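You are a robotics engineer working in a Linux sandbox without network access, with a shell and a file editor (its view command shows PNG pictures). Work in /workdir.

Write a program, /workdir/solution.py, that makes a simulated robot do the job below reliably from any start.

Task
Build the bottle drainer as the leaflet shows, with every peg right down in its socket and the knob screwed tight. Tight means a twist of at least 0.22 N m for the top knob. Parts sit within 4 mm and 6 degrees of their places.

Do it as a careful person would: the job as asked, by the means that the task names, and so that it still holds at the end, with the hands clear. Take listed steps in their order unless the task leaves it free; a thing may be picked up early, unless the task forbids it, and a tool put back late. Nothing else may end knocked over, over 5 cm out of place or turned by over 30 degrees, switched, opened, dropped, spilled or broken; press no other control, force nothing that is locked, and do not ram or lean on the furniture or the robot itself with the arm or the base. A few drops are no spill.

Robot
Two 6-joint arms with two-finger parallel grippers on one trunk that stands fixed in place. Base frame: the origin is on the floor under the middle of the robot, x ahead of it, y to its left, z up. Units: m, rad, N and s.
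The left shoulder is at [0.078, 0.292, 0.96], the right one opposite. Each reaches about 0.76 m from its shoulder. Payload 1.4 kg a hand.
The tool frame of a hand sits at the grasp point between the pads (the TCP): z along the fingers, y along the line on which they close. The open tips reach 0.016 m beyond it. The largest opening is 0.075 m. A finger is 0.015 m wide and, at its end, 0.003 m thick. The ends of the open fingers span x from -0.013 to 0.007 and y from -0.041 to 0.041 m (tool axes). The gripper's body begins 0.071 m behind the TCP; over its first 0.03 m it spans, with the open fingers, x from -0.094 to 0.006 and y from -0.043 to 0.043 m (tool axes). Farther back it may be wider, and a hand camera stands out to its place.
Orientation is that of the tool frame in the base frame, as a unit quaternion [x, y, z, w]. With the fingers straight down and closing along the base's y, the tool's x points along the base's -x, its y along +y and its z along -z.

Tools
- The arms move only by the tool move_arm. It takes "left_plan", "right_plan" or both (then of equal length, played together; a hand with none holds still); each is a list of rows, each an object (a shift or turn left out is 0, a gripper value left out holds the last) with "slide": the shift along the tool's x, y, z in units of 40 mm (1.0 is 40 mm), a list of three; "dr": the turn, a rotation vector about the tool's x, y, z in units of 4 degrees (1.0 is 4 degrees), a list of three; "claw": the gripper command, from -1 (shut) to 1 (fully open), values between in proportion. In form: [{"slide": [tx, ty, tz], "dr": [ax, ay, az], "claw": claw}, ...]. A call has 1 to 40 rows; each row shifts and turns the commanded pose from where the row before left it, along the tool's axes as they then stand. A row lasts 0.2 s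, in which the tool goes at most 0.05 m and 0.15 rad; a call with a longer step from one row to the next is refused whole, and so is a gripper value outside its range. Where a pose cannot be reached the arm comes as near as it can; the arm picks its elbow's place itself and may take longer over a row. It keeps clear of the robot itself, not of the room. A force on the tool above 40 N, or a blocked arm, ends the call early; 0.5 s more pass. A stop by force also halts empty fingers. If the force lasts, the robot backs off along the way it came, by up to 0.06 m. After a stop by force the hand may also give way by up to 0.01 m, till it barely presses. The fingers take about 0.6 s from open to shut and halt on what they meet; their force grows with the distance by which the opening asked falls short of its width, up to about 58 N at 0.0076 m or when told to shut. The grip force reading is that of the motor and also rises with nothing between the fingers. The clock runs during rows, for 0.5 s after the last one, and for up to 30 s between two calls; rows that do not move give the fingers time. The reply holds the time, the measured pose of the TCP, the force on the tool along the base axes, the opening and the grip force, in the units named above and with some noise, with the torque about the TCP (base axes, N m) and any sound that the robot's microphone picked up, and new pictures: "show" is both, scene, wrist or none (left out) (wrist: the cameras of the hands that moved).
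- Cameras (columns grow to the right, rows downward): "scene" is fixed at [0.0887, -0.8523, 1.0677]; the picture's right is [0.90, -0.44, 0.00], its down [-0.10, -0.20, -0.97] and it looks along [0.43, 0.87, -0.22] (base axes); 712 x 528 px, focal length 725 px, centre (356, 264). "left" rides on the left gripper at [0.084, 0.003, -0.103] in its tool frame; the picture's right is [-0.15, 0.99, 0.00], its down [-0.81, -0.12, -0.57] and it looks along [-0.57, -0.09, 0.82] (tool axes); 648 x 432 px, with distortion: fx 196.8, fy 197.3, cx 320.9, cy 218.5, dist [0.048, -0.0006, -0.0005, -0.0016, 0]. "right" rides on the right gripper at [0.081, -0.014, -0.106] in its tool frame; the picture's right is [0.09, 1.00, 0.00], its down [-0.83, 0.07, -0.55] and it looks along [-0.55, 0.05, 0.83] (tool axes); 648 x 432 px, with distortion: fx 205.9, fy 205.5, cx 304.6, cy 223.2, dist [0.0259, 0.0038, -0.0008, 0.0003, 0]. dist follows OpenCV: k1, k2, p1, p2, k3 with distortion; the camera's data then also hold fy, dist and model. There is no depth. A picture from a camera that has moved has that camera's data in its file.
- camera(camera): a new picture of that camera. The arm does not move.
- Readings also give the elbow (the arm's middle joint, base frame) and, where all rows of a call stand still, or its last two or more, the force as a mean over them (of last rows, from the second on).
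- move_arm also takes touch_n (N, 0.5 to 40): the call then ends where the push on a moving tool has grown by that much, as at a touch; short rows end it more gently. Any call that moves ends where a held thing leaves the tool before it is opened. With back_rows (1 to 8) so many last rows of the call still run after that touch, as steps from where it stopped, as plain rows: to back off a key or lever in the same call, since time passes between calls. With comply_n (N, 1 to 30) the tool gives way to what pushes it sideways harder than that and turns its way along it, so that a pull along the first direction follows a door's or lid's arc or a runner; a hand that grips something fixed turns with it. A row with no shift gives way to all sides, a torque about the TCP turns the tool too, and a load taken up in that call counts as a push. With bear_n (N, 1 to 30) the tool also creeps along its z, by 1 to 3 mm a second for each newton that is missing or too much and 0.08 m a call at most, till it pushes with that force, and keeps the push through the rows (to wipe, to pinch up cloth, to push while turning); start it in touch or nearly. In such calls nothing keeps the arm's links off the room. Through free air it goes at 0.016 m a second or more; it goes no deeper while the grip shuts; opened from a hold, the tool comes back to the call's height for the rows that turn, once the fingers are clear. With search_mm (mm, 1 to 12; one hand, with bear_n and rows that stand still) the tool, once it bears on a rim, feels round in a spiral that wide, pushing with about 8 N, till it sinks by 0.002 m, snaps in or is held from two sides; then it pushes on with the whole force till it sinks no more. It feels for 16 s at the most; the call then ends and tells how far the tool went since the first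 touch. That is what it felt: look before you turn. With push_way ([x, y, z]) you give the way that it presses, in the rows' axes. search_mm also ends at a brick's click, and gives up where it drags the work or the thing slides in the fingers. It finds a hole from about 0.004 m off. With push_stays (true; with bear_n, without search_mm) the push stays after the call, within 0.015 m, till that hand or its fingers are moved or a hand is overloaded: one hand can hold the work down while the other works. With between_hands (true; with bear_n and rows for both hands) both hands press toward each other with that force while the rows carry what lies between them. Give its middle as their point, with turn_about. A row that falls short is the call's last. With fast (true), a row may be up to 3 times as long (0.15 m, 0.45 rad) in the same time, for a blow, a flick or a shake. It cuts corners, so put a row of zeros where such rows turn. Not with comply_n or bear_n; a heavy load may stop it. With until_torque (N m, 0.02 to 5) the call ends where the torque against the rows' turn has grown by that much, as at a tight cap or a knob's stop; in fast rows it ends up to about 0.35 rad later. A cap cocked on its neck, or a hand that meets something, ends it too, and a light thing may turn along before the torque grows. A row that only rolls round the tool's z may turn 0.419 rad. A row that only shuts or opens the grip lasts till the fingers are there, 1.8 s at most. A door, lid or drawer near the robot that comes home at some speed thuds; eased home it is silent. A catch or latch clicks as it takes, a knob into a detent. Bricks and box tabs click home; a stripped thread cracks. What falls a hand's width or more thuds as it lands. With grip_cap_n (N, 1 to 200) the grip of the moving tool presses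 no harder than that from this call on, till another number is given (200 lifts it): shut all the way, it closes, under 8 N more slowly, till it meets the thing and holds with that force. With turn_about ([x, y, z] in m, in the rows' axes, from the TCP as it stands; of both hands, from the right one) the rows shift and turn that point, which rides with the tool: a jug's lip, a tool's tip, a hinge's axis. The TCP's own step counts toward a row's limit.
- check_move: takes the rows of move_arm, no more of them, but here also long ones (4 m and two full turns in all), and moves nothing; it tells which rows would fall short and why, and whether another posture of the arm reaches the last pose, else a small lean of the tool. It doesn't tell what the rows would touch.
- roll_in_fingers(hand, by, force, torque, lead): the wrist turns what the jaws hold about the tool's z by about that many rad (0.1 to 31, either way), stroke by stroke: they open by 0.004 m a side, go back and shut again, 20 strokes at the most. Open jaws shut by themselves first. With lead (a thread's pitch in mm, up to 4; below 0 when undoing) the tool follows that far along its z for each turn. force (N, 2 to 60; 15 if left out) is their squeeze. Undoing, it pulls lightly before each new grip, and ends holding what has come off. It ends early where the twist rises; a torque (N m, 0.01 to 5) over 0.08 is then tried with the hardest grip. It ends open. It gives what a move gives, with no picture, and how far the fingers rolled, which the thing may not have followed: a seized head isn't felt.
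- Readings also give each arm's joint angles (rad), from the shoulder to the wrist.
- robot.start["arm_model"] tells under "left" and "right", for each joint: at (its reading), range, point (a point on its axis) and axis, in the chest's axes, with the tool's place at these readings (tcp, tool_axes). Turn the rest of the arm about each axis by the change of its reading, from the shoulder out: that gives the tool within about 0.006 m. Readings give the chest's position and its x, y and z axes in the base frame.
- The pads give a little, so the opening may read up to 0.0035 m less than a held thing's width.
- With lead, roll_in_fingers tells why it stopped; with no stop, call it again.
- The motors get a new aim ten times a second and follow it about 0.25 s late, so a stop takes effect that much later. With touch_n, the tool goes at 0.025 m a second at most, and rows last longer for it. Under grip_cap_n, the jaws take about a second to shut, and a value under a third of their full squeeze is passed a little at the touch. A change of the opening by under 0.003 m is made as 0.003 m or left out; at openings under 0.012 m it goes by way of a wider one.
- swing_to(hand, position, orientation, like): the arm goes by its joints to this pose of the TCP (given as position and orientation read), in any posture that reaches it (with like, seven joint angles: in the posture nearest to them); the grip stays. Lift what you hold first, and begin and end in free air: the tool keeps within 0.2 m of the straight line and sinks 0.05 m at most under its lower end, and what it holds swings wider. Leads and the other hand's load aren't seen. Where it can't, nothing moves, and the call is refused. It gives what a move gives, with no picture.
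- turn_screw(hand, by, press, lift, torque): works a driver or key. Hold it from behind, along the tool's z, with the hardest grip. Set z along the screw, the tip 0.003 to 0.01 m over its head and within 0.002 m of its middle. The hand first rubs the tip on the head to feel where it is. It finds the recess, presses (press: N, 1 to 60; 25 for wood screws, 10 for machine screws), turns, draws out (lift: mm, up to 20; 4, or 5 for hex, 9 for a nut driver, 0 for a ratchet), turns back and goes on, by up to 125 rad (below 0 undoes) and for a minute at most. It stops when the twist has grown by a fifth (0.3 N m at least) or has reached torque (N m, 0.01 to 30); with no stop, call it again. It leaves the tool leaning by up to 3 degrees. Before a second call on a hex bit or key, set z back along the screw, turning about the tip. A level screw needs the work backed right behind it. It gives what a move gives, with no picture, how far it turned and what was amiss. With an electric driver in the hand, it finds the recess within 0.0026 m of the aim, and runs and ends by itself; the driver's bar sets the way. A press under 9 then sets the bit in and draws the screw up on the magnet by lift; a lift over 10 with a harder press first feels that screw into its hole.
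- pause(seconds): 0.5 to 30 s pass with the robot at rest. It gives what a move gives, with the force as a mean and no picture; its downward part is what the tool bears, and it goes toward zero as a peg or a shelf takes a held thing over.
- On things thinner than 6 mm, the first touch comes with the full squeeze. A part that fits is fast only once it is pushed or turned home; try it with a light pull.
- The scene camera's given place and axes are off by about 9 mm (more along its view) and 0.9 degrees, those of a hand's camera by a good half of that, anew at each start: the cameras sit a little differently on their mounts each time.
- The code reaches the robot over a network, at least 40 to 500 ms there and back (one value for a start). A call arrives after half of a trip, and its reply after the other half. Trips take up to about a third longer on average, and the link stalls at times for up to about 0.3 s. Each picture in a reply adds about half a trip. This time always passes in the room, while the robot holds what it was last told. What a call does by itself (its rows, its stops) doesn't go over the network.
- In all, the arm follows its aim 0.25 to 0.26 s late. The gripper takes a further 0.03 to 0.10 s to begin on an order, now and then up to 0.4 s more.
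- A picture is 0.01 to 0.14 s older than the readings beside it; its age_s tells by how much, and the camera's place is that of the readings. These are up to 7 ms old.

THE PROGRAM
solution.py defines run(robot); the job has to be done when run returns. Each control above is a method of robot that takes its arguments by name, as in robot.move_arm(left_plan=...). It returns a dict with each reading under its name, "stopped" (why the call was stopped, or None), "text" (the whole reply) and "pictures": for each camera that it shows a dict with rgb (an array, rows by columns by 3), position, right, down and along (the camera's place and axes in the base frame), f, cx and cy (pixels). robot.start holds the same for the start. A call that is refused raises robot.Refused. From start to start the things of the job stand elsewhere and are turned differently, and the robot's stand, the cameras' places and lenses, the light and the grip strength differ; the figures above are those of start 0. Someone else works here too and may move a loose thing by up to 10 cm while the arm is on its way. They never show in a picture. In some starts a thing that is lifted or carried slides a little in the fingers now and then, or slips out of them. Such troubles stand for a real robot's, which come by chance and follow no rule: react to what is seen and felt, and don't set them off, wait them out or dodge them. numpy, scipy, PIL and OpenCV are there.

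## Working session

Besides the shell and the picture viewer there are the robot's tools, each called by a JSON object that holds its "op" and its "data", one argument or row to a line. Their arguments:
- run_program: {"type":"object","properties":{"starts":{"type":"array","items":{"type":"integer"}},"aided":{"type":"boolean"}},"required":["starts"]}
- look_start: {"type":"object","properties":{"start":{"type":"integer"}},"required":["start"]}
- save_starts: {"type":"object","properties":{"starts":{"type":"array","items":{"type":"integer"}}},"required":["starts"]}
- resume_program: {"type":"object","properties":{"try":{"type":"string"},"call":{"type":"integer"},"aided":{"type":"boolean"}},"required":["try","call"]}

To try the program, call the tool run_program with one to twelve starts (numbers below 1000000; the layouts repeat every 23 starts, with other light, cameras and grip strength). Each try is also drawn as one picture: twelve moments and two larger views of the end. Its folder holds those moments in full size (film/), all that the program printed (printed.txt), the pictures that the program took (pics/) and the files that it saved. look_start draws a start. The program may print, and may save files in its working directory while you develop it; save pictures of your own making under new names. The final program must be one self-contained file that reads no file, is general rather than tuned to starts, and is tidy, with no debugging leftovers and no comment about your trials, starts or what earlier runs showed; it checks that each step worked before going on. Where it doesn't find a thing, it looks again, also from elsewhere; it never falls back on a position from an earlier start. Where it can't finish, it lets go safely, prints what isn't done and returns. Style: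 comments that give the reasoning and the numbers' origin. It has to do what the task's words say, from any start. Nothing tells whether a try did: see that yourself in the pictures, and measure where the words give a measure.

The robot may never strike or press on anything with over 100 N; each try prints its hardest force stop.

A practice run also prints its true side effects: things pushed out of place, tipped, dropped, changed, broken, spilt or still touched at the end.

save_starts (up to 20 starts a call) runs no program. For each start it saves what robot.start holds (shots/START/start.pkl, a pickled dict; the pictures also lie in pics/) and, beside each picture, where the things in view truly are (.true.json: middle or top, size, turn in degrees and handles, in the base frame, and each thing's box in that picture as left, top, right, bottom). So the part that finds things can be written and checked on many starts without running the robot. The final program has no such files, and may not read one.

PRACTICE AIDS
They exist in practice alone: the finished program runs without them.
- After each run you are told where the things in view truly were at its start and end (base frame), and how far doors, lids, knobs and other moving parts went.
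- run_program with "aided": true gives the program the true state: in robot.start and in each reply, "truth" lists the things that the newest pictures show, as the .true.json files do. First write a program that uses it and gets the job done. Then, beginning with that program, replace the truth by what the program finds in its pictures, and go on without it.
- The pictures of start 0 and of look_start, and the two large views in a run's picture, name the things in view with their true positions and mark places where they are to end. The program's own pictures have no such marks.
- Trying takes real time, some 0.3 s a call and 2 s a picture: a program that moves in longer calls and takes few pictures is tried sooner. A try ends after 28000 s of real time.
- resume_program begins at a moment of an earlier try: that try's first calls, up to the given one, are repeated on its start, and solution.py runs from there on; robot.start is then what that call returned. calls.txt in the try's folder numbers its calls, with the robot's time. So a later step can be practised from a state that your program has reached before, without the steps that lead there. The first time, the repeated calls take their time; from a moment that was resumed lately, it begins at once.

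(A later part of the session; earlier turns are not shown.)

```bash
cd /workdir; cat src/40_view.py src/50_kin.py
```

```text
# ---------------------------------------------------------------- fitting shapes to pictures

class Belief:
    """All that the cameras measure (arm errors, table, scale, poses), as one Gaussian."""

    def __init__(self):
        self.x, self.P = np.zeros(0), np.zeros((0, 0))

    def add(self, sigma, mean=0.0):
        at = slice(len(self.x), len(self.x) + len(sigma))
        self.x = np.r_[self.x, np.zeros(len(sigma)) + mean]
        self.P = block_diag(self.P, np.diag(np.square(sigma)))
        return at

    def forget(self, at, keep=0.0):
        self.x[at] *= keep
        self.P[at] *= keep
        self.P[:, at] *= keep

    def loosen(self, at, spread):
        self.P[at, at] += spread @ spread.T

    def tie(self, index, source, factor):
        """Lets one unknown go along with another."""
        self.P[index] += factor * self.P[source]
        self.P[:, index] += factor * self.P[:, source]

    def measure(self, H, value, noise):
        """A Kalman update that discounts a value far from what was expected."""
        S, miss = H @ self.P @ H.T + noise, value - H @ self.x
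        gain = self.P @ H.T @ inv(S) / max(1, miss @ inv(S) @ miss / (4 * len(miss)))
        self.x, self.P = self.x + gain @ miss, self.P - gain @ H @ self.P

    def save(self):
        return self.x.copy(), self.P.copy()

    def restore(self, saved):
        self.x, self.P = saved[0].copy(), saved[1].copy()


def sample(image, px):
    if not px.size:
        return np.zeros(px.shape[:-1] + image.shape[2:], image.dtype)
    flat = px.reshape(len(px), -1, 2).astype(np.float32)
    out = cv2.remap(image, flat, None, cv2.INTER_LINEAR)
    return out.reshape(px.shape[:-1] + image.shape[2:])


class View:
    """A picture freed of lens distortion, with its colour gradients."""

    def __init__(self, picture, camera):
        rgb = np.ascontiguousarray(picture['rgb'], np.uint8)
        self.camera, self.size = camera, np.array(rgb.shape[1::-1])
        self.f, self.centre = picture['f'], np.array([picture['cx'], picture['cy']])
        ideal = np.array([[self.f, 0, self.centre[0]], [0, self.f, self.centre[1]], [0, 0, 1]])
        lens = ideal.copy()
        lens[1, 1] = picture.get('fy', self.f)
        source = cv2.initUndistortRectifyMap(lens, np.array(picture.get('dist', np.zeros(5)), float),
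                                             None, ideal, tuple(self.size), cv2.CV_32FC2)[0]
        self.rgb = cv2.remap(rgb, source, None, cv2.INTER_CUBIC, borderMode=cv2.BORDER_REPLICATE)
        self.valid = np.all((source > 2) & (source < self.size - 3), axis=2)
        self.smooth = cv2.GaussianBlur(self.rgb.astype(np.float32), (0, 0), 0.6)
        self.gx = cv2.Scharr(self.smooth, -1, 1, 0) / 32
        self.gy = cv2.Scharr(self.smooth, -1, 0, 1) / 32
        self.grain = max(0.8, float(np.percentile(norm(self.gx[::3, ::3]), 45)))
        self.fields, self.report = {}, {}

    def project(self, X):
        return self.centre + self.f * X[..., :2] / np.maximum(X[..., 2:], 1e-3)

    def inside(self, px):
        ok = np.all((px > 2) & (px < self.size - 3), axis=-1)
        at = np.where(ok[..., None], px, 0).astype(int)
        return ok & self.valid[at[..., 1], at[..., 0]]

    def agreement(self, px, normal, blur):
        """How well the picture's edges at these pixels run across these normals: -1 to 1."""
        if blur not in self.fields:
            xx, yy, xy = ((a * b).sum(2) for a, b in
                          ((self.gx, self.gx), (self.gy, self.gy), (self.gx, self.gy)))
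            field = np.dstack([xx - yy, 2 * xy]) / (xx + yy + (4 * self.grain) ** 2)[..., None]
            self.fields[blur] = cv2.GaussianBlur(field, (0, 0), blur) * self.valid[..., None]
        nx, ny = normal[..., 0], normal[..., 1]
        found = sample(self.fields[blur], px)
        return found[..., 0] * (nx * nx - ny * ny) + found[..., 1] * 2 * nx * ny

    def edges_near(self, px, normal, dark, reach):
        """The picture's edges across each point: their offsets in pixels and how clear they are."""
        offsets = np.arange(-reach - 1, reach + 1.1, 0.5)
        at = np.clip(px[:, None] + offsets[:, None] * normal[:, None], 1, self.size - 2)
        gx, gy = sample(self.gx, at), sample(self.gy, at)
        nx, ny = normal.T[:, :, None, None]
        slope = gx * nx + gy * ny
        across, along = norm(slope), norm(gx * ny - gy * nx)[:, 1:-1]
        a, b, c = across[:, :-2], across[:, 1:-1], across[:, 2:]
        peak = (b > a) & (b >= c) & (~dark[:, None] | (slope.sum(2)[:, 1:-1] > 0))
        clarity = peak * b ** 2 / (b ** 2 + 4 * along ** 2 + (2.5 * self.grain) ** 2)
        # A weak ripple beside a strong edge is that edge's halo or shadow.
        clarity *= np.minimum(1, 2 * b / (cv2.dilate(b, np.ones((1, 11), np.uint8)) + 1e-6))
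        return offsets[1:-1] + 0.25 * peak * (c - a) / np.maximum(2 * b - a - c, 1e-6), clarity


class Outline:
    """The edge points that some bodies should show in a view, and how each moves with its body."""

    def __init__(self, view, bodies, hiders):
        to_camera = inv(view.camera.pose())
        poses = [to_camera @ body.pose() for body in bodies]
        solids = {h: h.shape.placed(to_camera @ h.pose(), h.halo) for h in [*hiders, *bodies]}
        columns, self.whole = [], np.zeros(len(bodies))
        for k, (body, T) in enumerate(zip(bodies, poses)):
            X, tangent, out, tag, facing = body.shape.edges(inv(T)[:3, 3])
            X = apply(T, X)
            px = view.project(X)
            step = view.project(X + body.shape.spacing * tangent @ T[:3, :3].T) - px
            # Points less than three pixels apart share their blur and count for less.
            weight = np.minimum(norm(step) / 3, 1)
            self.whole[k] = weight[facing].sum()
            i = np.flatnonzero(facing & (X[:, 2] > 0.02) & view.inside(px))
            # Its own solids are shrunk, or they would hide the points that lie on them.
            i = i[~hidden(X[i], merge({**solids, body: body.shape.placed(T, -0.4 * MM)}.values()))]
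            normal = unit(step[i] @ [[0, 1], [-1, 0]])
            outward = view.project(X[i] + MM * out[i] @ T[:3, :3].T) - px[i]
            normal *= np.where((normal * outward).sum(1) < 0, -1, 1)[:, None]
            columns.append((X[i], px[i], normal, weight[i], tag[i] == DARK, np.full(len(i), k)))
        X, self.px, self.normal, self.weight, self.dark, self.owner = map(np.concatenate, zip(*columns))
        # Each body has seven unknowns: a twist about the camera, and how far blur swells its outline.
        n = len(X)
        by_shift = np.concatenate([np.tile(view.f * np.eye(2), (n, 1, 1)),
                                   (view.centre - self.px)[..., None]], axis=2) / X[:, 2, None, None]
        flow = np.zeros((n, 2, len(bodies), 7))
        flow[np.arange(n), :, self.owner] = np.concatenate(
            [by_shift, np.cross(X[:, None], by_shift), self.normal[..., None]], axis=2)
        self.flow = flow.reshape(n, 2, 7 * len(bodies))
        self.across = np.einsum('nij,ni->nj', self.flow, self.normal)
        self.seen = self.total(1)

    def total(self, values):
        return np.bincount(self.owner, self.weight * values, len(self.whole))


class Fit:
    """Corrects the belief until the bodies' edges lie on the picture's (a robust Kalman update).

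    Afterwards seen tells how much edge each body should show and support how much of it is there.
    """

    NOISE = 0.7     # pixels; wider than the scatter of an edge, since neighbours err together
    SLOP = np.r_[mm(0.15, 0.15, 0.3), 0.0006, 0.0006, 0.0006, 0.25]     # errors shared by a whole body

    def __init__(self, belief, view, bodies, hiders, span=35):
        prior, slop = belief.x.copy(), np.tile(self.SLOP, len(bodies)) ** 2
        self.bodies, self.hits = bodies, np.zeros(len(bodies))
        own = np.zeros(len(slop))
        for reach in (None, 5, 3, 2):
            line = Outline(view, bodies, hiders)
            if line.seen.sum() < 3:
                belief.x = prior
                break
            H = self.coupling(view.camera, bodies)
            S = H @ belief.P @ H.T + np.diag(slop)
            if reach is None:
                belief.x = prior + belief.P @ H.T @ np.linalg.solve(S, self.scan(view, line, S, span))
                continue
            offsets, clarity = view.edges_near(line.px, line.normal, line.dark, reach)
            mean, twists = H @ (prior - belief.x), own
            for spread in np.array([0.6, 0.5, 0.4, 0.35, 0.35]) * reach:
                found, trust = self.match(offsets, clarity, line.across @ twists, spread)
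                JW = line.across.T * line.weight * trust / max(self.NOISE, 0.5 * spread) ** 2
                information = JW @ line.across
                gain = inv(np.eye(len(S)) + information @ S)
                pull = gain @ (JW @ (found - line.across @ mean))
                twists = mean + S @ pull
            belief.x, own = prior + belief.P @ H.T @ pull, slop * pull
        else:
            P = belief.P - belief.P @ H.T @ gain @ information @ H @ belief.P
            belief.P = (P + P.T) / 2
            self.hits = line.total(self.match(offsets, clarity, line.across @ twists, 0.8)[1])
        self.seen, self.whole = line.seen, line.whole
        self.support = self.hits / np.maximum(self.seen, 4)
        self.score = self.hits.sum() / max(self.seen.sum(), 4)

    @staticmethod
    def coupling(camera, bodies):
        """How each body's twist about the camera depends on the belief."""
        T = camera.pose()
        # A change of scale about the camera itself doesn't show, so only its shift is left.
        A = np.vstack([np.c_[adjoint(inv(T)), np.r_[T[:3, 3] @ T[:3, :3], 0, 0, 0]], np.zeros(7)])
        motion = camera.motion()
        return np.vstack([A @ (body.motion() - motion) for body in bodies])

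    @staticmethod
    def match(offsets, clarity, expected, spread):
        trust = clarity * np.exp(-0.5 * ((offsets - expected[:, None]) / spread) ** 2)
        best = np.arange(len(trust)), trust.argmax(1)
        return offsets[best], trust[best]

    @staticmethod
    def scan(view, line, S, span):
        """Tries a grid over the least certain ways in which the outline can move; gives the best twists."""
        i = np.searchsorted(np.cumsum(line.weight), (np.arange(200) + 0.5) / 200 * line.weight.sum())
        root = np.linalg.cholesky(S)
        modes = root @ np.linalg.svd(line.across[i] @ root, full_matrices=False)[2][:4].T
        flow = line.flow[i] @ modes
        sigma = np.percentile(np.abs(line.across[i] @ modes), 85, axis=0) + 1e-6
        step = 2.0
        while np.prod(1 + 2 * (np.minimum(3 * sigma, span) // step)) > 9000:
            step += 0.5
        grid = np.array(list(itertools.product(*(np.arange(-k, k + 1) for k in np.minimum(3 * sigma, span) // step))))
        grid *= step / sigma
        if len(grid) == 1:
            return np.zeros(len(S))
        px = line.px[i] + (grid @ flow.reshape(-1, 4).T).reshape(len(grid), -1, 2)
        score = view.agreement(px, line.normal[i], 0.6 * step).mean(1) - 0.002 * norm(grid) ** 2
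        return modes @ grid[score.argmax()]


# ---------------------------------------------------------------- arm kinematics
# Lengths and joint ranges are those of robot.start["arm_model"]. side is -1 for the left arm and
# +1 for the right one, which mirrors it. The functions take one posture or a whole array of them.

LOW = np.array([-2.583, -1.536, 0.42, -1.536, 0.035, -2.059])   # a straighter elbow can lock
HIGH = np.array([3.019, 2.059, 3.054, 1.536, 3.107, 2.059])
UPPER_ARM, FOREARM, WRIST, CRANK = 0.264, 0.2522, 0.074, 0.2402
TOOL = np.array([0.044, 0, 0.1663])
LEVER = np.array([0.6, 0.6, 0.5, 0.25, 0.2, 0.15])      # about how far each joint is from the hand
STIFFNESS = np.array([80, 80, 80, 10, 10, 10])          # N m/rad: the torque read per rad of lag


def shoulder(side):
    return np.array([0.06, -0.3 * side, 0.96])


def hinge(axis, angle, at=(0, 0, 0)):
    T = np.empty(np.shape(angle) + (4, 4))
    T[...] = shift(at)
    i, k = (axis + 1) % 3, (axis + 2) % 3
    T[..., i, i] = T[..., k, k] = np.cos(angle)
    T[..., k, i] = np.sin(angle)
    T[..., i, k] = -T[..., k, i]
    return T


def frames(side, q):
    """The poses of the six links and of the tool."""
    q = np.moveaxis(np.asarray(q), -1, 0)
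    steps = (hinge(2, side * q[0], shoulder(side)), hinge(1, q[1], 0.02 * EX),
             hinge(1, q[2] - CRANK, UPPER_ARM * EZ), hinge(1, q[3] + CRANK, FOREARM * EZ),
             hinge(0, side * (q[4] - np.pi / 2), WRIST * EZ), hinge(2, side * q[5]), shift(TOOL))
    return list(itertools.accumulate(steps, np.matmul))


def fk(side, q):
    return frames(side, q)[6]


def ik(side, T):
    """Joint angles for a tool pose; NaN where it is out of reach."""
    R = T[..., :3, :3]
    W = T[..., :3, 3] - R @ TOOL - shoulder(side)
    bearing = np.arctan2(W[..., 1], W[..., 0])
    M = hinge(2, -bearing)[..., :3, :3] @ R
    pitch = np.arctan2(M[..., 0, 2], M[..., 2, 2]) % (2 * np.pi)
    r = norm(W[..., :2]) - 0.02 - WRIST * np.sin(pitch)
    z = W[..., 2] - WRIST * np.cos(pitch)
    with np.errstate(invalid='ignore'):
        bend = np.arccos((r * r + z * z - UPPER_ARM ** 2 - FOREARM ** 2) / (2 * UPPER_ARM * FOREARM))
    lean = np.arctan2(r, z) - np.arctan2(FOREARM * np.sin(bend), UPPER_ARM + FOREARM * np.cos(bend))
    return np.stack([side * bearing, lean, bend + CRANK, pitch - lean - bend - CRANK,
                     np.pi / 2 - side * np.arcsin(np.clip(M[..., 1, 2], -1, 1)),
                     side * np.arctan2(M[..., 1, 0], M[..., 1, 1])], axis=-1)


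def leeway(q):
    """How far the posture is from the nearest joint limit; negative beyond it or out of reach."""
    return np.nan_to_num(np.minimum(q - LOW, HIGH - q).min(-1), nan=-1.0)


def stretch(q):
    """1 for a straight elbow, falling to 0 as it bends."""
    return np.exp(-((q[..., 2] - CRANK) / 0.4) ** 2)


def screws(side, F, about=np.zeros(3)):
    """The twist (shift at a point, then turn) of each joint, as columns."""
    axes = np.stack([sign * T[..., :3, k] for T, k, sign in zip(F, (2, 1, 1, 1, 0, 2), (side, 1, 1, 1, side, side))], -1)
    places = np.stack([T[..., :3, 3] - about for T in F[:6]], -1)
    return np.concatenate([np.cross(places, axes, axis=-2), axes], -2)


def jacobian(side, F):
    return screws(side, F, F[6][..., :3, 3])


def damped_inverse(J):
    return np.swapaxes(J, -1, -2) @ inv(J @ np.swapaxes(J, -1, -2) + 1e-4 * np.eye(6))


def weight_torques(side, F):
    """The torque of the arm's own weight about each joint, from rough masses of a light arm."""
    masses = ((1.4, (0, 0, 0.13)), (1.0, (0, 0, 0.125)), (0.46, (-0.04, 0, 0.06)),
              (0.4, (0, 0, 0.01)), (0.7, (0, 0, 0.07)))
    S, torques = screws(side, F), np.zeros(6)
    for link, (mass, centre) in enumerate(masses, 1):
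        weight = -9.81 * mass * EZ
        torques[:link + 1] += np.r_[weight, np.cross(apply(F[link], centre), weight)] @ S[:, :link + 1]
    return torques


# ---------------------------------------------------------------- clearances

def link_shape(a, b, r):
    s = Shape()
    s.beads(a, b, r)
    s.rod(r, -r, norm(b - a) + r, pose(swing(EZ, b - a), a), sides=8)
    return s


LINKS = {1: link_shape(mm(0, 0, 170), mm(0, 0, 264), 0.048),        # upper arm
         2: link_shape(mm(-50, 0, 30), mm(0, 0, 252), 0.042),       # forearm
         3: link_shape(mm(-45, 0, 30), mm(-55, 0, 74), 0.038)}      # wrist motor


def body_shape():
    """The shelf that carries both arms, and the mast behind it."""
    s = Shape()
    s.box((-0.11, -0.46, 0.80), (0.165, 0.46, 0.885))
    s.box((-0.12, -0.05, 0.80), (0.0, 0.05, 1.8))
    for side in (-1, 1):
        s.rod(0.06, -0.1, 0.05, shift(shoulder(side)))
    return s


BODY = body_shape().placed(np.eye(4))


def carry(T, balls):
    """Balls moved by one pose or by each of an array of poses."""
    X = balls[:, :3] @ np.swapaxes(T[..., :3, :3], -1, -2) + T[..., None, :3, 3]
    return np.concatenate([X, np.broadcast_to(balls[:, 3:], X.shape[:-1] + (1,))], axis=-1)


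def distances(A, B):
    """Gaps between each ball of A (any leading shape) and each of B."""
    a, b = A[..., :3], B[:, :3]
    squared = (a * a).sum(-1)[..., None] + (b * b).sum(-1) - 2 * a @ b.T
    return np.sqrt(np.maximum(squared, 0)) - A[..., 3:] - B[:, 3]


def gaps(balls, solids, enough):
    """For each ball its gap to the nearest solid, up to enough."""
    planes, bounds = solids
    flat = balls.reshape(-1, 4)
    out = np.full(len(flat), enough)
    for first in range(0, len(flat), 4000):
        part = flat[first:first + 4000]
        i, k = np.nonzero(distances(part, bounds) < enough)
        beyond = (planes[k, :, :3] @ part[i, :3, None])[..., 0] + planes[k, :, 3]
        np.minimum.at(out, first + i, beyond.max(1, initial=-1) - part[i, 3])
    return out.reshape(balls.shape[:-1])
```

```bash
cd /workdir; cat src/55_bodies.py
```

```text
# ---------------------------------------------------------------- what the belief describes
# Each body has pose(), and motion(): how that pose depends on the belief, as seven rows (shift at
# the base's origin, turn, change of scale about that origin).

class Table:
    def __init__(self, belief):
        # First guesses only (a usual table, parts of nominal size); the pictures give both.
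        self.belief, self.at, self.scale_at = belief, belief.add([0.025], 0.72), belief.add([0.05], 1.0)

    @property
    def height(self):
        return self.belief.x[self.at][0]

    @property
    def scale(self):
        return self.belief.x[self.scale_at][0]

    def pose(self):
        return shift(self.height * EZ)

    def motion(self):
        M = np.zeros((7, len(self.belief.x)))
        M[2, self.at] = 1
        return M


def spread(across, along, tilt, yaw):
    """Standard deviations of a pose: mm across and along z, degrees of tilt and about z."""
    return np.r_[mm(across, across, along), np.array([tilt, tilt, yaw]) * DEG]


class Thing:
    """A part that stands on the table, sits on another part or is held by a hand: its parent."""

    halo = 0.5 * MM

    def __init__(self, table, name):
        self.table, self.belief, self.name, self.shape = table, table.belief, name, SHAPES[name]
        self.at, self.parent, self.local = self.belief.add(np.zeros(6)), None, np.eye(4)
        self.lost = False       # a picture has shown that it isn't where it is believed to be
        self.fell_at = None     # where it was when it fell, if it has fallen

    def put(self, parent, local, sigma, pivot=None):
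        self.parent, self.local = parent, local
        self.belief.forget(self.at)
        self.loosen(sigma, pivot)

    def loosen(self, sigma, pivot=None):
        """Adds doubt, in the parent's axes; the turns are about the pivot, or about its own foot."""
        arm = np.zeros(3) if pivot is None else pivot - self.in_parent()[:3, 3]
        self.belief.loosen(self.at, adjoint(shift(arm)) * sigma)

    def fall(self):
        self.fell_at, self.parent = self.middle, None

    @property
    def middle(self):
        return apply(self.pose(), self.shape.balls[:, :3].mean(0))

    @property
    def lying(self):
        return self.parent is self.table and self.local[2, 2] < 0.9

    def face(self, yaw, sigma):
        """Sets its turn about the parent's z anew."""
        self.local = pose(rot(yaw * EZ), self.local[:3, 3])
        self.belief.forget(self.at.stop - 1)
        self.loosen(np.r_[np.zeros(5), sigma])

    def pass_to(self, parent):
        """Gives it a new parent where it is, keeping what is known of its pose."""
        T, before = self.pose(), self.motion()
        self.parent, self.local = parent, rigid(inv(parent.pose()) @ T)
        self.belief.x[self.at] = 0
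        after = self.motion()
        own, after[:, self.at] = after[:6, self.at].copy(), 0
        A, P = np.linalg.solve(own, (before - after)[:6]), self.belief.P
        P[self.at] = A @ P
        P[:, self.at] = P @ A.T

    @property
    def base(self):
        """The table or the hand that bears it in the end; None while it isn't found."""
        return self.parent.base if isinstance(self.parent, Thing) else self.parent

    def rides_on(self, other):
        return self is other or isinstance(self.parent, Thing) and self.parent.rides_on(other)

    def in_parent(self):
        x = self.belief.x[self.at]
        return pose(rot(x[3:]) @ self.local[:3, :3], self.local[:3, 3] + x[:3])

    def pose(self):
        T = self.parent.pose() @ self.in_parent()
        return T if isinstance(self.parent, Thing) else T @ zoom(self.table.scale)

    def motion(self):
        M, foot = self.parent.motion(), self.pose()[:3, 3]
        M[:6, self.at] = adjoint(pose(rigid(self.parent.pose())[:3, :3], foot))
        if not isinstance(self.parent, Thing):
            M[:, self.table.scale_at.start] = np.r_[-foot, 0, 0, 0, 1] / self.table.scale
        return M


class Hand:
    """Where a hand truly is: its motors' angles plus the errors that the pictures reveal.

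    The sizes of these errors come from fitting this model to pictures taken in many postures.
    """

    FLEX = np.array([0, 0.86, 0.4, 5.5, 14, 0]) * 1e-3      # rad per N m of the arm's own weight
    PLAY = np.array([2.4, 0.7, 0.2, 0.3, 0.7, 0.8]) * 1e-3  # rad that a link trails its motor
    WOBBLE = np.array([0.8, 1.0, 1.0, 1.8, 1.8, 1.8]) * 1e-3    # what is left, changing with the posture
    MOST = 0.15     # rad: the amendment grows as the elbow straightens, and is cut short at this size
    halo = 1.5 * MM

    def __init__(self, belief, side):
        self.belief, self.side = belief, side
        self.offsets, self.wobble = belief.add([0.035, 0.008, 0.009, 0.045, 0.022, 0.04]), belief.add(self.WOBBLE)
        # The readings are amended as if the arm's base stood elsewhere, such that in spite of the
        # joints' offsets the TCP is about right while the hand points down.
        self.footing = belief.add([0.002, 0.003, 0.002, 0.004, 0.007, 0.005], [0, 0, 0, 0, -0.021, 0])
        for part, joint, lever in ((0, 2, 0.24), (0, 3, 0.24), (2, 3, -0.044), (5, 0, -side), (5, 4, 0.33 * side)):
            belief.tie(self.footing.start + part, self.offsets.start + joint, lever)
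        self.motors, self.drive, self.gap = np.zeros(6), np.zeros(6), OPEN
        self.sag, self.known = np.zeros(6), (None, None, None)

    def moved(self, motors, drive, torques=0.0):
        """Takes new motor angles, the way (-1 to 1) in which each leans on its link, and what it exerts."""
        keep = 0.97 * np.exp(-np.abs(motors - self.motors).sum() / 0.8)
        self.belief.forget(self.wobble, keep)
        self.belief.loosen(self.wobble, np.diag(self.WOBBLE) * np.sqrt(1 - keep ** 2))
        self.motors, self.drive, self.sag = motors, drive, self.flex(motors, torques)

    def loosen(self):
        self.belief.loosen(self.wobble, np.diag(6 * self.WOBBLE))

    def flex(self, q, torques):
        return self.FLEX * (weight_torques(self.side, frames(self.side, q)) - torques)

    @property
    def shape(self):
        return hand_shape(int(round(self.gap / MM)))

    def amendment(self, motors):
        """The joints' step that stands in for the displaced base, the share of it that is made, and its map."""
        F, at = frames(self.side, motors), shift(shoulder(self.side))
        footing, inverse = self.belief.x[self.footing], damped_inverse(jacobian(self.side, F))
        move = (at @ nudge(footing) @ inv(at) @ F[6] - F[6])[..., :3, 3:]
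        step = (inverse[..., :3] @ move)[..., 0] + inverse[..., 3:] @ footing[3:]
        return step, np.minimum(1, self.MOST / np.abs(step).max(-1, keepdims=True)), inverse

    def motors_for(self, q, rounds=8):
        motors = bare = q - self.belief.x[self.offsets] - self.belief.x[self.wobble]
        for _ in range(rounds):
            step, share, _ = self.amendment(np.nan_to_num(motors))
            motors = bare - share * step
        return motors

    def posture(self):
        """The links' true angles and poses."""
        x = self.belief.x
        bare = self.motors + x[self.offsets] + x[self.wobble] + self.sag - self.PLAY * self.drive
        key = bare.tobytes() + x[self.footing].tobytes()
        if self.known[0] != key:
            step, share, _ = self.amendment(self.motors)
            self.known = key, bare + share * step, frames(self.side, bare + share * step)
        return self.known[1:]

    @property
    def q(self):
        return self.posture()[0]

    def pose(self, link=6):
        return self.posture()[1][link]

    def solve(self, T):
        return ik(self.side, T)

    def leeway(self, q):
        return np.minimum(leeway(self.motors_for(q - self.sag, 2)), leeway(q) + 0.02)

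    def motion(self):
        step, share, inverse = self.amendment(self.motors)
        rate, k = inverse @ adjoint(shift(shoulder(self.side) - self.pose()[:3, 3])), np.abs(step).argmax()
        M = np.zeros((7, len(self.belief.x)))
        M[:6, self.offsets] = M[:6, self.wobble] = screws(self.side, self.posture()[1])
        M[:6, self.footing] = M[:6, self.offsets] @ (share * (rate - (share < 1) * np.outer(step / step[k], rate[k])))
        return M


class Limb:
    """A shape that rides on a link of an arm."""

    halo = 0.0

    def __init__(self, hand, link, shape):
        self.hand, self.link, self.shape, self.motion = hand, link, shape, hand.motion

    def pose(self):
        return self.hand.pose(self.link)


class Camera:
    """A hand's camera; it sits some millimetres (most along its view) and half a degree off its stated place."""

    def __init__(self, hand, picture):
        self.hand, self.at = hand, hand.belief.add(spread(3.5, 6, 0.35, 0.35))
        axes = Rotation.from_matrix(np.array([picture[k] for k in ('right', 'down', 'along')]).T)
        self.mount = inv(fk(hand.side, hand.motors)) @ pose(axes.as_matrix(), picture['position'])
        # Its housing, a cube of 24 mm behind the lens, and the bar that carries it from the gripper's motor.
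        root, housing = mm(-14, 0, -110), apply(self.mount, mm(0, 0, -12))
        corners = np.array(list(itertools.product((-1, 1), repeat=3))) @ self.mount[:3, :3].T
        self.shape = Shape()
        self.shape.solid(housing + 16 * MM * corners)
        self.shape.solid([p + mm(0, y, z) for p in (root, housing) for y in (-9, 9) for z in (-9, 9)])
        self.shape.beads(root, housing, 9 * MM)
        for corner in housing + 7 * MM * corners:
            self.shape.beads(corner, corner, 9 * MM)

    def pose(self):
        return self.hand.pose() @ self.mount @ nudge(self.hand.belief.x[self.at])

    def motion(self):
        M = self.hand.motion()
        M[:6, self.at] = adjoint(self.pose())
        return M

    def calibrate(self, views):
        """Finds how it sits from the open fingers' outline, starting from several distances to them."""
        belief, fingers = self.hand.belief, [Limb(self.hand, 6, finger_outline(OPEN))]
        prior, trials = belief.save(), []
        for k, along in enumerate(np.arange(-20, 21, 2) * MM):
            belief.restore(prior)
            belief.x[self.at] = np.r_[along * EZ, 0, 0, 0]
            Fit(belief, views[k % len(views)], fingers, [])
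            belief.P = prior[1].copy()
            trials.append((np.mean([Fit(belief, view, fingers, [], 0).score for view in views]), belief.save()))
        log(1, '   fingers', [round(t[0], 2) for t in trials])
        belief.restore(max(trials, key=lambda trial: trial[0])[1])
```

```bash
cd /workdir; cat src/60_scene.py
```

```text
# ---------------------------------------------------------------- finding and following things

WORK_REACH = 0.82       # no part farther than this from both shoulders can be taken
STANDING = spread(60, 0.15, 0.05, 12)       # on the table, anywhere near
IN_RACK = spread(0.3, 0.3, 0.5, 0)
SLID = np.r_[mm(4, 0.3, 4), np.array([1.5, 8, 1.5]) * DEG]      # between the pads, in the tool's axes
GRIPPED = np.r_[mm(0.5, 0.5, 0.3), np.array([0.6, 2, 0.6]) * DEG]


def colour_masks(view, grey):
    """Which pixels have which material's colour, judged against the grey of the table.

    Taking ratios to the table removes the camera's colour cast and the strength of the light.
    """
    r, g, b = np.moveaxis(np.log((view.smooth + 10) / (grey + 10)), 2, 0)
    light, warm = (r + g + b) / 3, r - b
    plain = (np.abs(warm) < 0.3) & (np.abs(r - g) < 0.2) & (np.abs(b - g) < 0.25)
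    wood = (warm > 0.22) & (r - g > 0.03) & (r - g < 0.6) & (g - b > 0.1)
    return {'red hub': r - g > 0.65, 'green hub': (g - r > 0.22) & (g - b > 0.12),
            'dish': plain & (light > 0.35), 'knob': plain & (light < -0.45),
            'rack': wood & (light > -1.0), 'peg': wood & (light > -0.4), 'spacer': wood & (light > -0.5),
            'table': plain & (np.abs(warm) < 0.18) & (light > -0.7) & (light < 0.3)}


def templates(thing):
    """The ways a thing may stand, each with points inside it and points on the table around it."""
    name, ring = thing.name, Shape.ring(12)
    if name == 'dish':
        return [(T, np.vstack([0.05 * ring, 0.095 * ring]) + 0.02 * EZ, 0.14 * ring + 0.02 * EZ)
                for T in hinge(2, heading(thing.local) + np.array([0, -20, 20] if thing.parent else [0]) * DEG)]
    if name == 'rack':
        top = np.array([mm(x, y, 28) for x in (0, -36, 36) for y in (0, -56, -28, 28, 56)])
        around = np.clip(ring * 0.12, mm(-62, -82, 0), mm(62, 82, 0)) + 0.014 * EZ
        return [(T, apply(T, top), apply(T, around)) for T in hinge(2, np.arange(0, 360, 15) * DEG)]
    core = SHAPES[name].balls[:, :3]
    if name in MOUTHS:
        return [(T, apply(T, core), 0.07 * ring + 0.02 * EZ) for T in hinge(2, np.arange(0, 60, 15) * DEG)]
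    core = np.vstack([core, *(p + 0.009 * ring[::3] for p in core)])
    return [(np.eye(4), core, 0.034 * ring + 0.015 * EZ)]


def enough(thing):
    """The share of its edges that a thing shows at the least; a hub's own faces differ little in shade."""
    return 0.34 if thing.name in MOUTHS else 0.47


class Scene:
    """The things of the job and where they are believed to be."""

    def __init__(self):
        self.belief = Belief()
        self.table = Table(self.belief)
        names = ['dish', 'green hub', 'red hub', 'spacer', 'knob'] + ['rack'] * 2 + ['peg'] * 12
        self.things = [Thing(self.table, name) for name in names]
        self.dish, self.green, self.red, self.spacer, self.knob = self.things[:5]
        self.racks, self.pegs = self.things[5:7], self.things[7:]
        for k, peg in enumerate(self.pegs):
            peg.put(self.racks[k // 6], RACK_HOLES[k % 6], IN_RACK)
        self.cameras, self.surveyed = [], False
        x, y = np.mgrid[0.17:0.88:0.006, -0.72:0.72:0.006].reshape(2, -1)
        self.cells = np.c_[x, y, 0 * x][np.hypot(x - 0.06, np.abs(y) - 0.3) < WORK_REACH]

    def known(self):
        return [t for t in self.things if t.base]

    def standing(self):
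        return [t for t in self.things if t.parent is self.table]

    def save(self):
        return self.belief.save(), [(t.parent, t.local, t.lost) for t in self.things]

    def restore(self, saved):
        self.belief.restore(saved[0])
        for thing, state in zip(self.things, saved[1]):
            thing.parent, thing.local, thing.lost = state

    def located(self, thing):
        return thing.base is not None and not self.root(thing).lost

    def group(self, thing):
        return [t for t in self.things if t.rides_on(thing)]

    def hiders(self, view):
        """All that can block a camera's view."""
        other = next(c for c in self.cameras if c is not view.camera)
        limbs = [Limb(other.hand, k, shape) for k, shape in [*LINKS.items(), (6, other.shape)]]
        return [view.camera.hand, other.hand, *limbs, *self.known()]

    def fit(self, view, things, span=35):
        return Fit(self.belief, view, things, self.hiders(view), span)

    def in_view(self, view, things):
        if not things:
            return []
        return [t for t, seen in zip(things, Outline(view, things, self.hiders(view)).seen) if seen > 3]

    def follow(self, view):
        """Corrects the belief by a picture, and notes in the view how well each thing shows in it."""
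        things, before = self.in_view(view, self.known()), self.belief.save()
        view.report, view.fitted = {}, []
        while things:
            fit = self.fit(view, things)
            view.report.update(zip(things, zip(fit.hits, fit.seen, fit.whole)))
            # What isn't where it should be must not pull the rest off.
            there = [t for t in things if self.support(view, t) > 0.3 and self.support(view, self.root(t)) > 0.33]
            if len(there) == len(things) and fit.score > 0.4:
                view.fitted = things
                return
            self.belief.restore(before)
            things = there if len(there) < len(things) else []

    def second_try(self, view, before, things, loosen):
        """Fits a view again from an earlier belief with more doubt; keeps that if these things fit much better."""
        def merit():
            hits, seen, _ = sum((view.report[t] for t in things if t in view.fitted), np.zeros(3))
            return np.array([hits, hits / max(seen, 4)])

        first, notes, to_beat = self.belief.save(), (view.report, view.fitted), 1.08 * merit() + [3, 0]
        self.belief.restore(before)
        loosen()
        self.follow(view)
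        log(1, '   second try', len(things), all(merit() > to_beat), merit(), to_beat)
        if all(merit() > to_beat):
            return True
        self.belief.restore(first)
        view.report, view.fitted = notes
        return False

    def likeliest(self, view, thing, choices, put, span):
        """Puts a thing in each of several ways, and keeps the one that fits the picture best."""
        before, trials = self.save(), []
        for choice in choices:
            put(choice)
            fit = self.fit(view, self.group(thing), span)
            trials.append((fit.hits.sum() - 0.3 * fit.seen.sum(), self.save(), fit))
            self.restore(before)
        log(1, '   likeliest', thing.name, [round(t[0]) for t in trials])
        _, after, fit = max(trials, key=lambda trial: trial[0])
        self.restore(after)
        return fit

    def find_tip(self, view, peg):
        """Finds how far a peg that is held over a hub has pivoted between the pads.

        The edge of its tip is easily mistaken for the socket's, so this goes by where the wood's
        colour gives way to green, to red or to the dark of the hole.
        """
        pivots = np.arange(-14, 14, 0.4) * DEG
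        T = inv(view.camera.pose()) @ peg.parent.pose() @ hinge(1, pivots) @ peg.in_parent()
        tips = np.c_[5 * MM * unit(inv(T)[:, :3, 3] * [1, 1, 0]), np.ones(len(T))]
        colour = np.log(sample(view.smooth, view.project((T @ tips[..., None])[:, :3, 0])) + 10)
        r, g, b = (colour - np.median(colour[:12], axis=0)).T
        wood = (r - g > -0.2) & (r - g < 0.35) & (r + g + b > -3)
        pivot = pivots[np.cumsum(wood - 0.5).argmax()]
        log(1, '   tip', round(pivot / DEG, 1))
        if abs(pivot) > 1.5 * DEG and pivot < pivots[-1]:
            peg.put(peg.parent, turn(pivot * EY) @ peg.in_parent(), GRIPPED, pivot=np.zeros(3))

    @staticmethod
    def root(thing):
        return Scene.root(thing.parent) if isinstance(thing.parent, Thing) else thing

    def tally(self, view, thing):
        return np.sum([view.report.get(t, (0, 0, 0)) for t in self.group(thing)], axis=0)

    def support(self, view, thing):
        """The share of a thing's expected edges, and of those of what it bears, that the view has."""
        hits, seen, _ = self.tally(view, thing)
        return hits / max(seen, 4)

    def shows(self, view, thing, least=None):
        """True if the view shows the thing where it is believed to be, False if not, None if it can't tell."""
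        _, seen, whole = self.tally(view, thing)
        if seen < 12 or seen < min(0.4 * whole, 80):
            return None
        return bool(self.support(view, thing) > (least or enough(thing)))

    def update(self, view):
        """Follows the known things in a picture and searches it for those that are missing."""
        standing = self.standing()
        for thing in standing:
            thing.loosen(spread(0.2, 0, 0, 0.1))       # so that an early error doesn't stay for good
        before = self.belief.save()
        self.follow(view)
        found, expected, _ = sum((self.tally(view, t) for t in standing), np.zeros(3))
        if found < 0.55 * expected:
            self.second_try(view, before, self.things, view.camera.hand.loosen)
        for thing in standing:
            if self.shows(view, thing) is not None:
                thing.lost = not self.shows(view, thing, 0.3)
        self.search(view, [t for t in self.things if not t.parent and t.name != 'peg'
                           or t in standing and (t.lost or self.shows(view, t) is False)])

    def unexplained(self, view, skip):
        """Colour masks of the picture, and a mask of what no hand and no known thing covers."""
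        to_camera = inv(view.camera.pose())
        px = np.mgrid[0:view.size[0]:3, 0:view.size[1]:3].T + 1.0
        rays = np.dstack([(px - view.centre) / view.f, np.ones(px.shape[:2])])
        solids = merge(h.shape.placed(to_camera @ h.pose(), 3 * MM) for h in self.hiders(view) if h not in skip)
        free = ~hidden(2 * rays.reshape(-1, 3), solids).reshape(px.shape[:2])
        free = cv2.resize(free.astype(np.uint8), tuple(view.size), interpolation=cv2.INTER_NEAREST) & view.valid
        cells = self.cells[::7]
        cells = cells[(np.abs(cells[:, 0] - 0.55) < 0.22) & (np.abs(cells[:, 1]) < 0.55)]
        px = view.project(apply(to_camera @ self.table.pose(), cells))
        px = px[sample(free, px) > 0]
        grey = np.median(sample(view.smooth, px) if len(px) > 20 else view.smooth.reshape(-1, 3), axis=0)
        return colour_masks(view, grey), free

    def candidates(self, view, name, masks, free, ways):
        """The poses at which the colours suggest such a thing: a few at each of the likeliest places."""
        to_camera = inv(view.camera.pose()) @ self.table.pose()
        layers = (np.dstack([masks[name], masks['table'], free]) & free[..., None]).astype(np.float32)

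        def share(cells, points):
            return sample(layers, view.project(apply(to_camera, cells[:, None] + points))).mean(1).T

        scores = np.zeros((len(ways), len(self.cells)))
        for score, (_, core, around) in zip(scores, ways):
            i = share(self.cells, core[::len(core) // 4])[0] > 0.35
            (inner, _, shown), (outer, table, open_) = share(self.cells[i], core), share(self.cells[i], around)
            score[i] = inner / np.maximum(shown, 0.7) - outer / np.maximum(open_, 0.3) - (table < 0.15)
        for _ in range(4):
            near = norm(self.cells - self.cells[scores.max(0).argmax()]) < norm(ways[0][2]).min()
            local = scores * near
            for k in np.argsort(-local.max(1))[:6]:
                if local[k].max() > max(0.4, local.max() - 0.25):
                    yield local[k].max(), shift(self.cells[local[k].argmax()]) @ ways[k][0]
            scores[:, near] = 0

    def find(self, view, thing, masks, free):
        """Searches a picture for a thing by its colour, and accepts it if its outline fits there too."""
        group, before, best = self.group(thing), self.save(), None
        for colour, T in self.candidates(view, thing.name, masks, free, templates(thing)):
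            thing.put(self.table, T, STANDING)
            fit = self.fit(view, group, span=12 if thing is self.dish else 8)
            merit = fit.score + 0.2 * colour
            shown = fit.seen.sum() > max(10, 0.65 * Outline(view, group, []).seen.sum(), 0.35 * fit.whole.sum())
            log(2, '   cand', thing.name, T[:2, 3], round(colour, 2), round(fit.score, 2), fit.seen.sum().round(), shown)
            if shown and fit.score > enough(thing) + 0.07 and (best is None or merit > best[0]):
                best = merit, self.save(), fit
            self.restore(before)
        if best:
            _, after, fit = best
            self.restore(after)
            thing.lost = False
            view.report.update(zip(group, zip(fit.hits, fit.seen, fit.whole)))
            log(1, '   found', thing.name, thing.pose()[:2, 3], round(fit.score, 2))
        return bool(best)

    def search(self, view, wanted):
        """Looks for these things in a picture, the large ones first."""
        wanted, masks = sorted(wanted, key=lambda t: list(SHAPES).index(t.name)), None
        for thing in list(wanted):
            masks = masks or self.unexplained(view, [t for t in self.things if self.root(t) in wanted])
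            if self.find(view, thing, *masks):
                wanted.remove(thing)
                masks = None

    def ridges(self, view):
        """A function that tells, for rows of points along rods, how far this view speaks for or against each.

        A wooden rod is a pale ridge whose colour differs in the same way from that on both its sides.
        """
        masks, free = self.unexplained(view, [self.dish, *self.racks])
        colour, to_camera = np.log(view.smooth + 10), inv(view.camera.pose())
        layers = np.dstack([masks['peg'] | masks['dish'], free]).astype(np.float32)

        def rate(points, radius):
            X = apply(to_camera, points)
            beside = (radius + 5 * MM) * unit(np.cross(X[:, :1], X[:, -1:]))
            px = view.project(X)
            a, b = (sample(colour, px) - sample(colour, view.project(X + way * beside)) for way in (-1, 1))
            pale, shown = np.moveaxis(sample(layers, px), 2, 0)
            return shown * (pale * np.maximum((a * b).sum(2), 0) / (norm(a) * norm(b) + 0.015) - 0.4)
        return rate

    def find_fallen(self, view, thing, ratings, around):
        """Finds a rod that may lie or lean in any way: draws poses, and draws again around the best of them."""
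        radius, length = RODS[thing.name] * self.table.scale
        stations = np.r_[-0.6, 0.6, np.linspace(-0.45, 0.45, 7)][:, None] * length
        weights = np.r_[-1, -1, np.ones(7)] / 5        # so that one clear view of it gives 1
        solids, n = merge(t.shape.placed(t.pose()) for t in self.known()), 10000
        best, floor = np.zeros((0, 2, 3)), self.table.height
        for _ in range(12):
            far, high, steep = DICE.uniform(size=(3, n, 1))
            middle = np.c_[around[:2] + 0.13 * far * DICE.normal(size=(n, 2)), floor + radius + 0.2 * high ** 6]
            fresh = np.stack([middle, DICE.normal(size=(n, 3)) * np.c_[np.ones((n, 2)), 5 * steep ** 5]], axis=1)
            near = np.repeat(best, 60, axis=0)
            near += DICE.normal(size=near.shape) * DICE.uniform(size=(len(near), 1, 1)) ** 2 * [[0.02], [0.25]]
            rods = np.vstack([best, near, fresh])
            rods[:, 1] = unit(rods[:, 1])
            points = rods[:, :1] + stations * rods[:, 1:]
            score = sum(rate(points, radius) for rate in ratings) @ weights
            top = np.argsort(-score)[:3000]
            inner = points[top, 2:]
            room = np.minimum(gaps(np.pad(inner, ((0, 0), (0, 0), (0, 1))), solids, 0.02), inner[..., 2] - floor)
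            top = top[room.min(1) > radius - 3 * MM][:150]
            best = rods[top]
        log(1, '   fallen', len(ratings), score[top[0]].round(2), best[0, 0], best[0, 1])
        if score[top[0]] < 1.1:
            return
        before, (middle, axis) = self.save(), best[0]
        axis = axis * np.sign(axis[2])
        R = rot(np.arctan2(axis[1], axis[0]) * EZ) @ rot(angle(EZ, axis) * EY)
        thing.put(self.table, pose(R, middle - axis * length / 2 - floor * EZ), spread(3, 3, 4, 4), middle - floor * EZ)
        fit = self.fit(view, [thing], 6)
        log(1, '   fallen fit', round(fit.score, 2), round(fit.seen.sum()), thing.middle, thing.pose()[:3, 2])
        if fit.score < enough(thing) or fit.seen.sum() < 12:
            self.restore(before)
```

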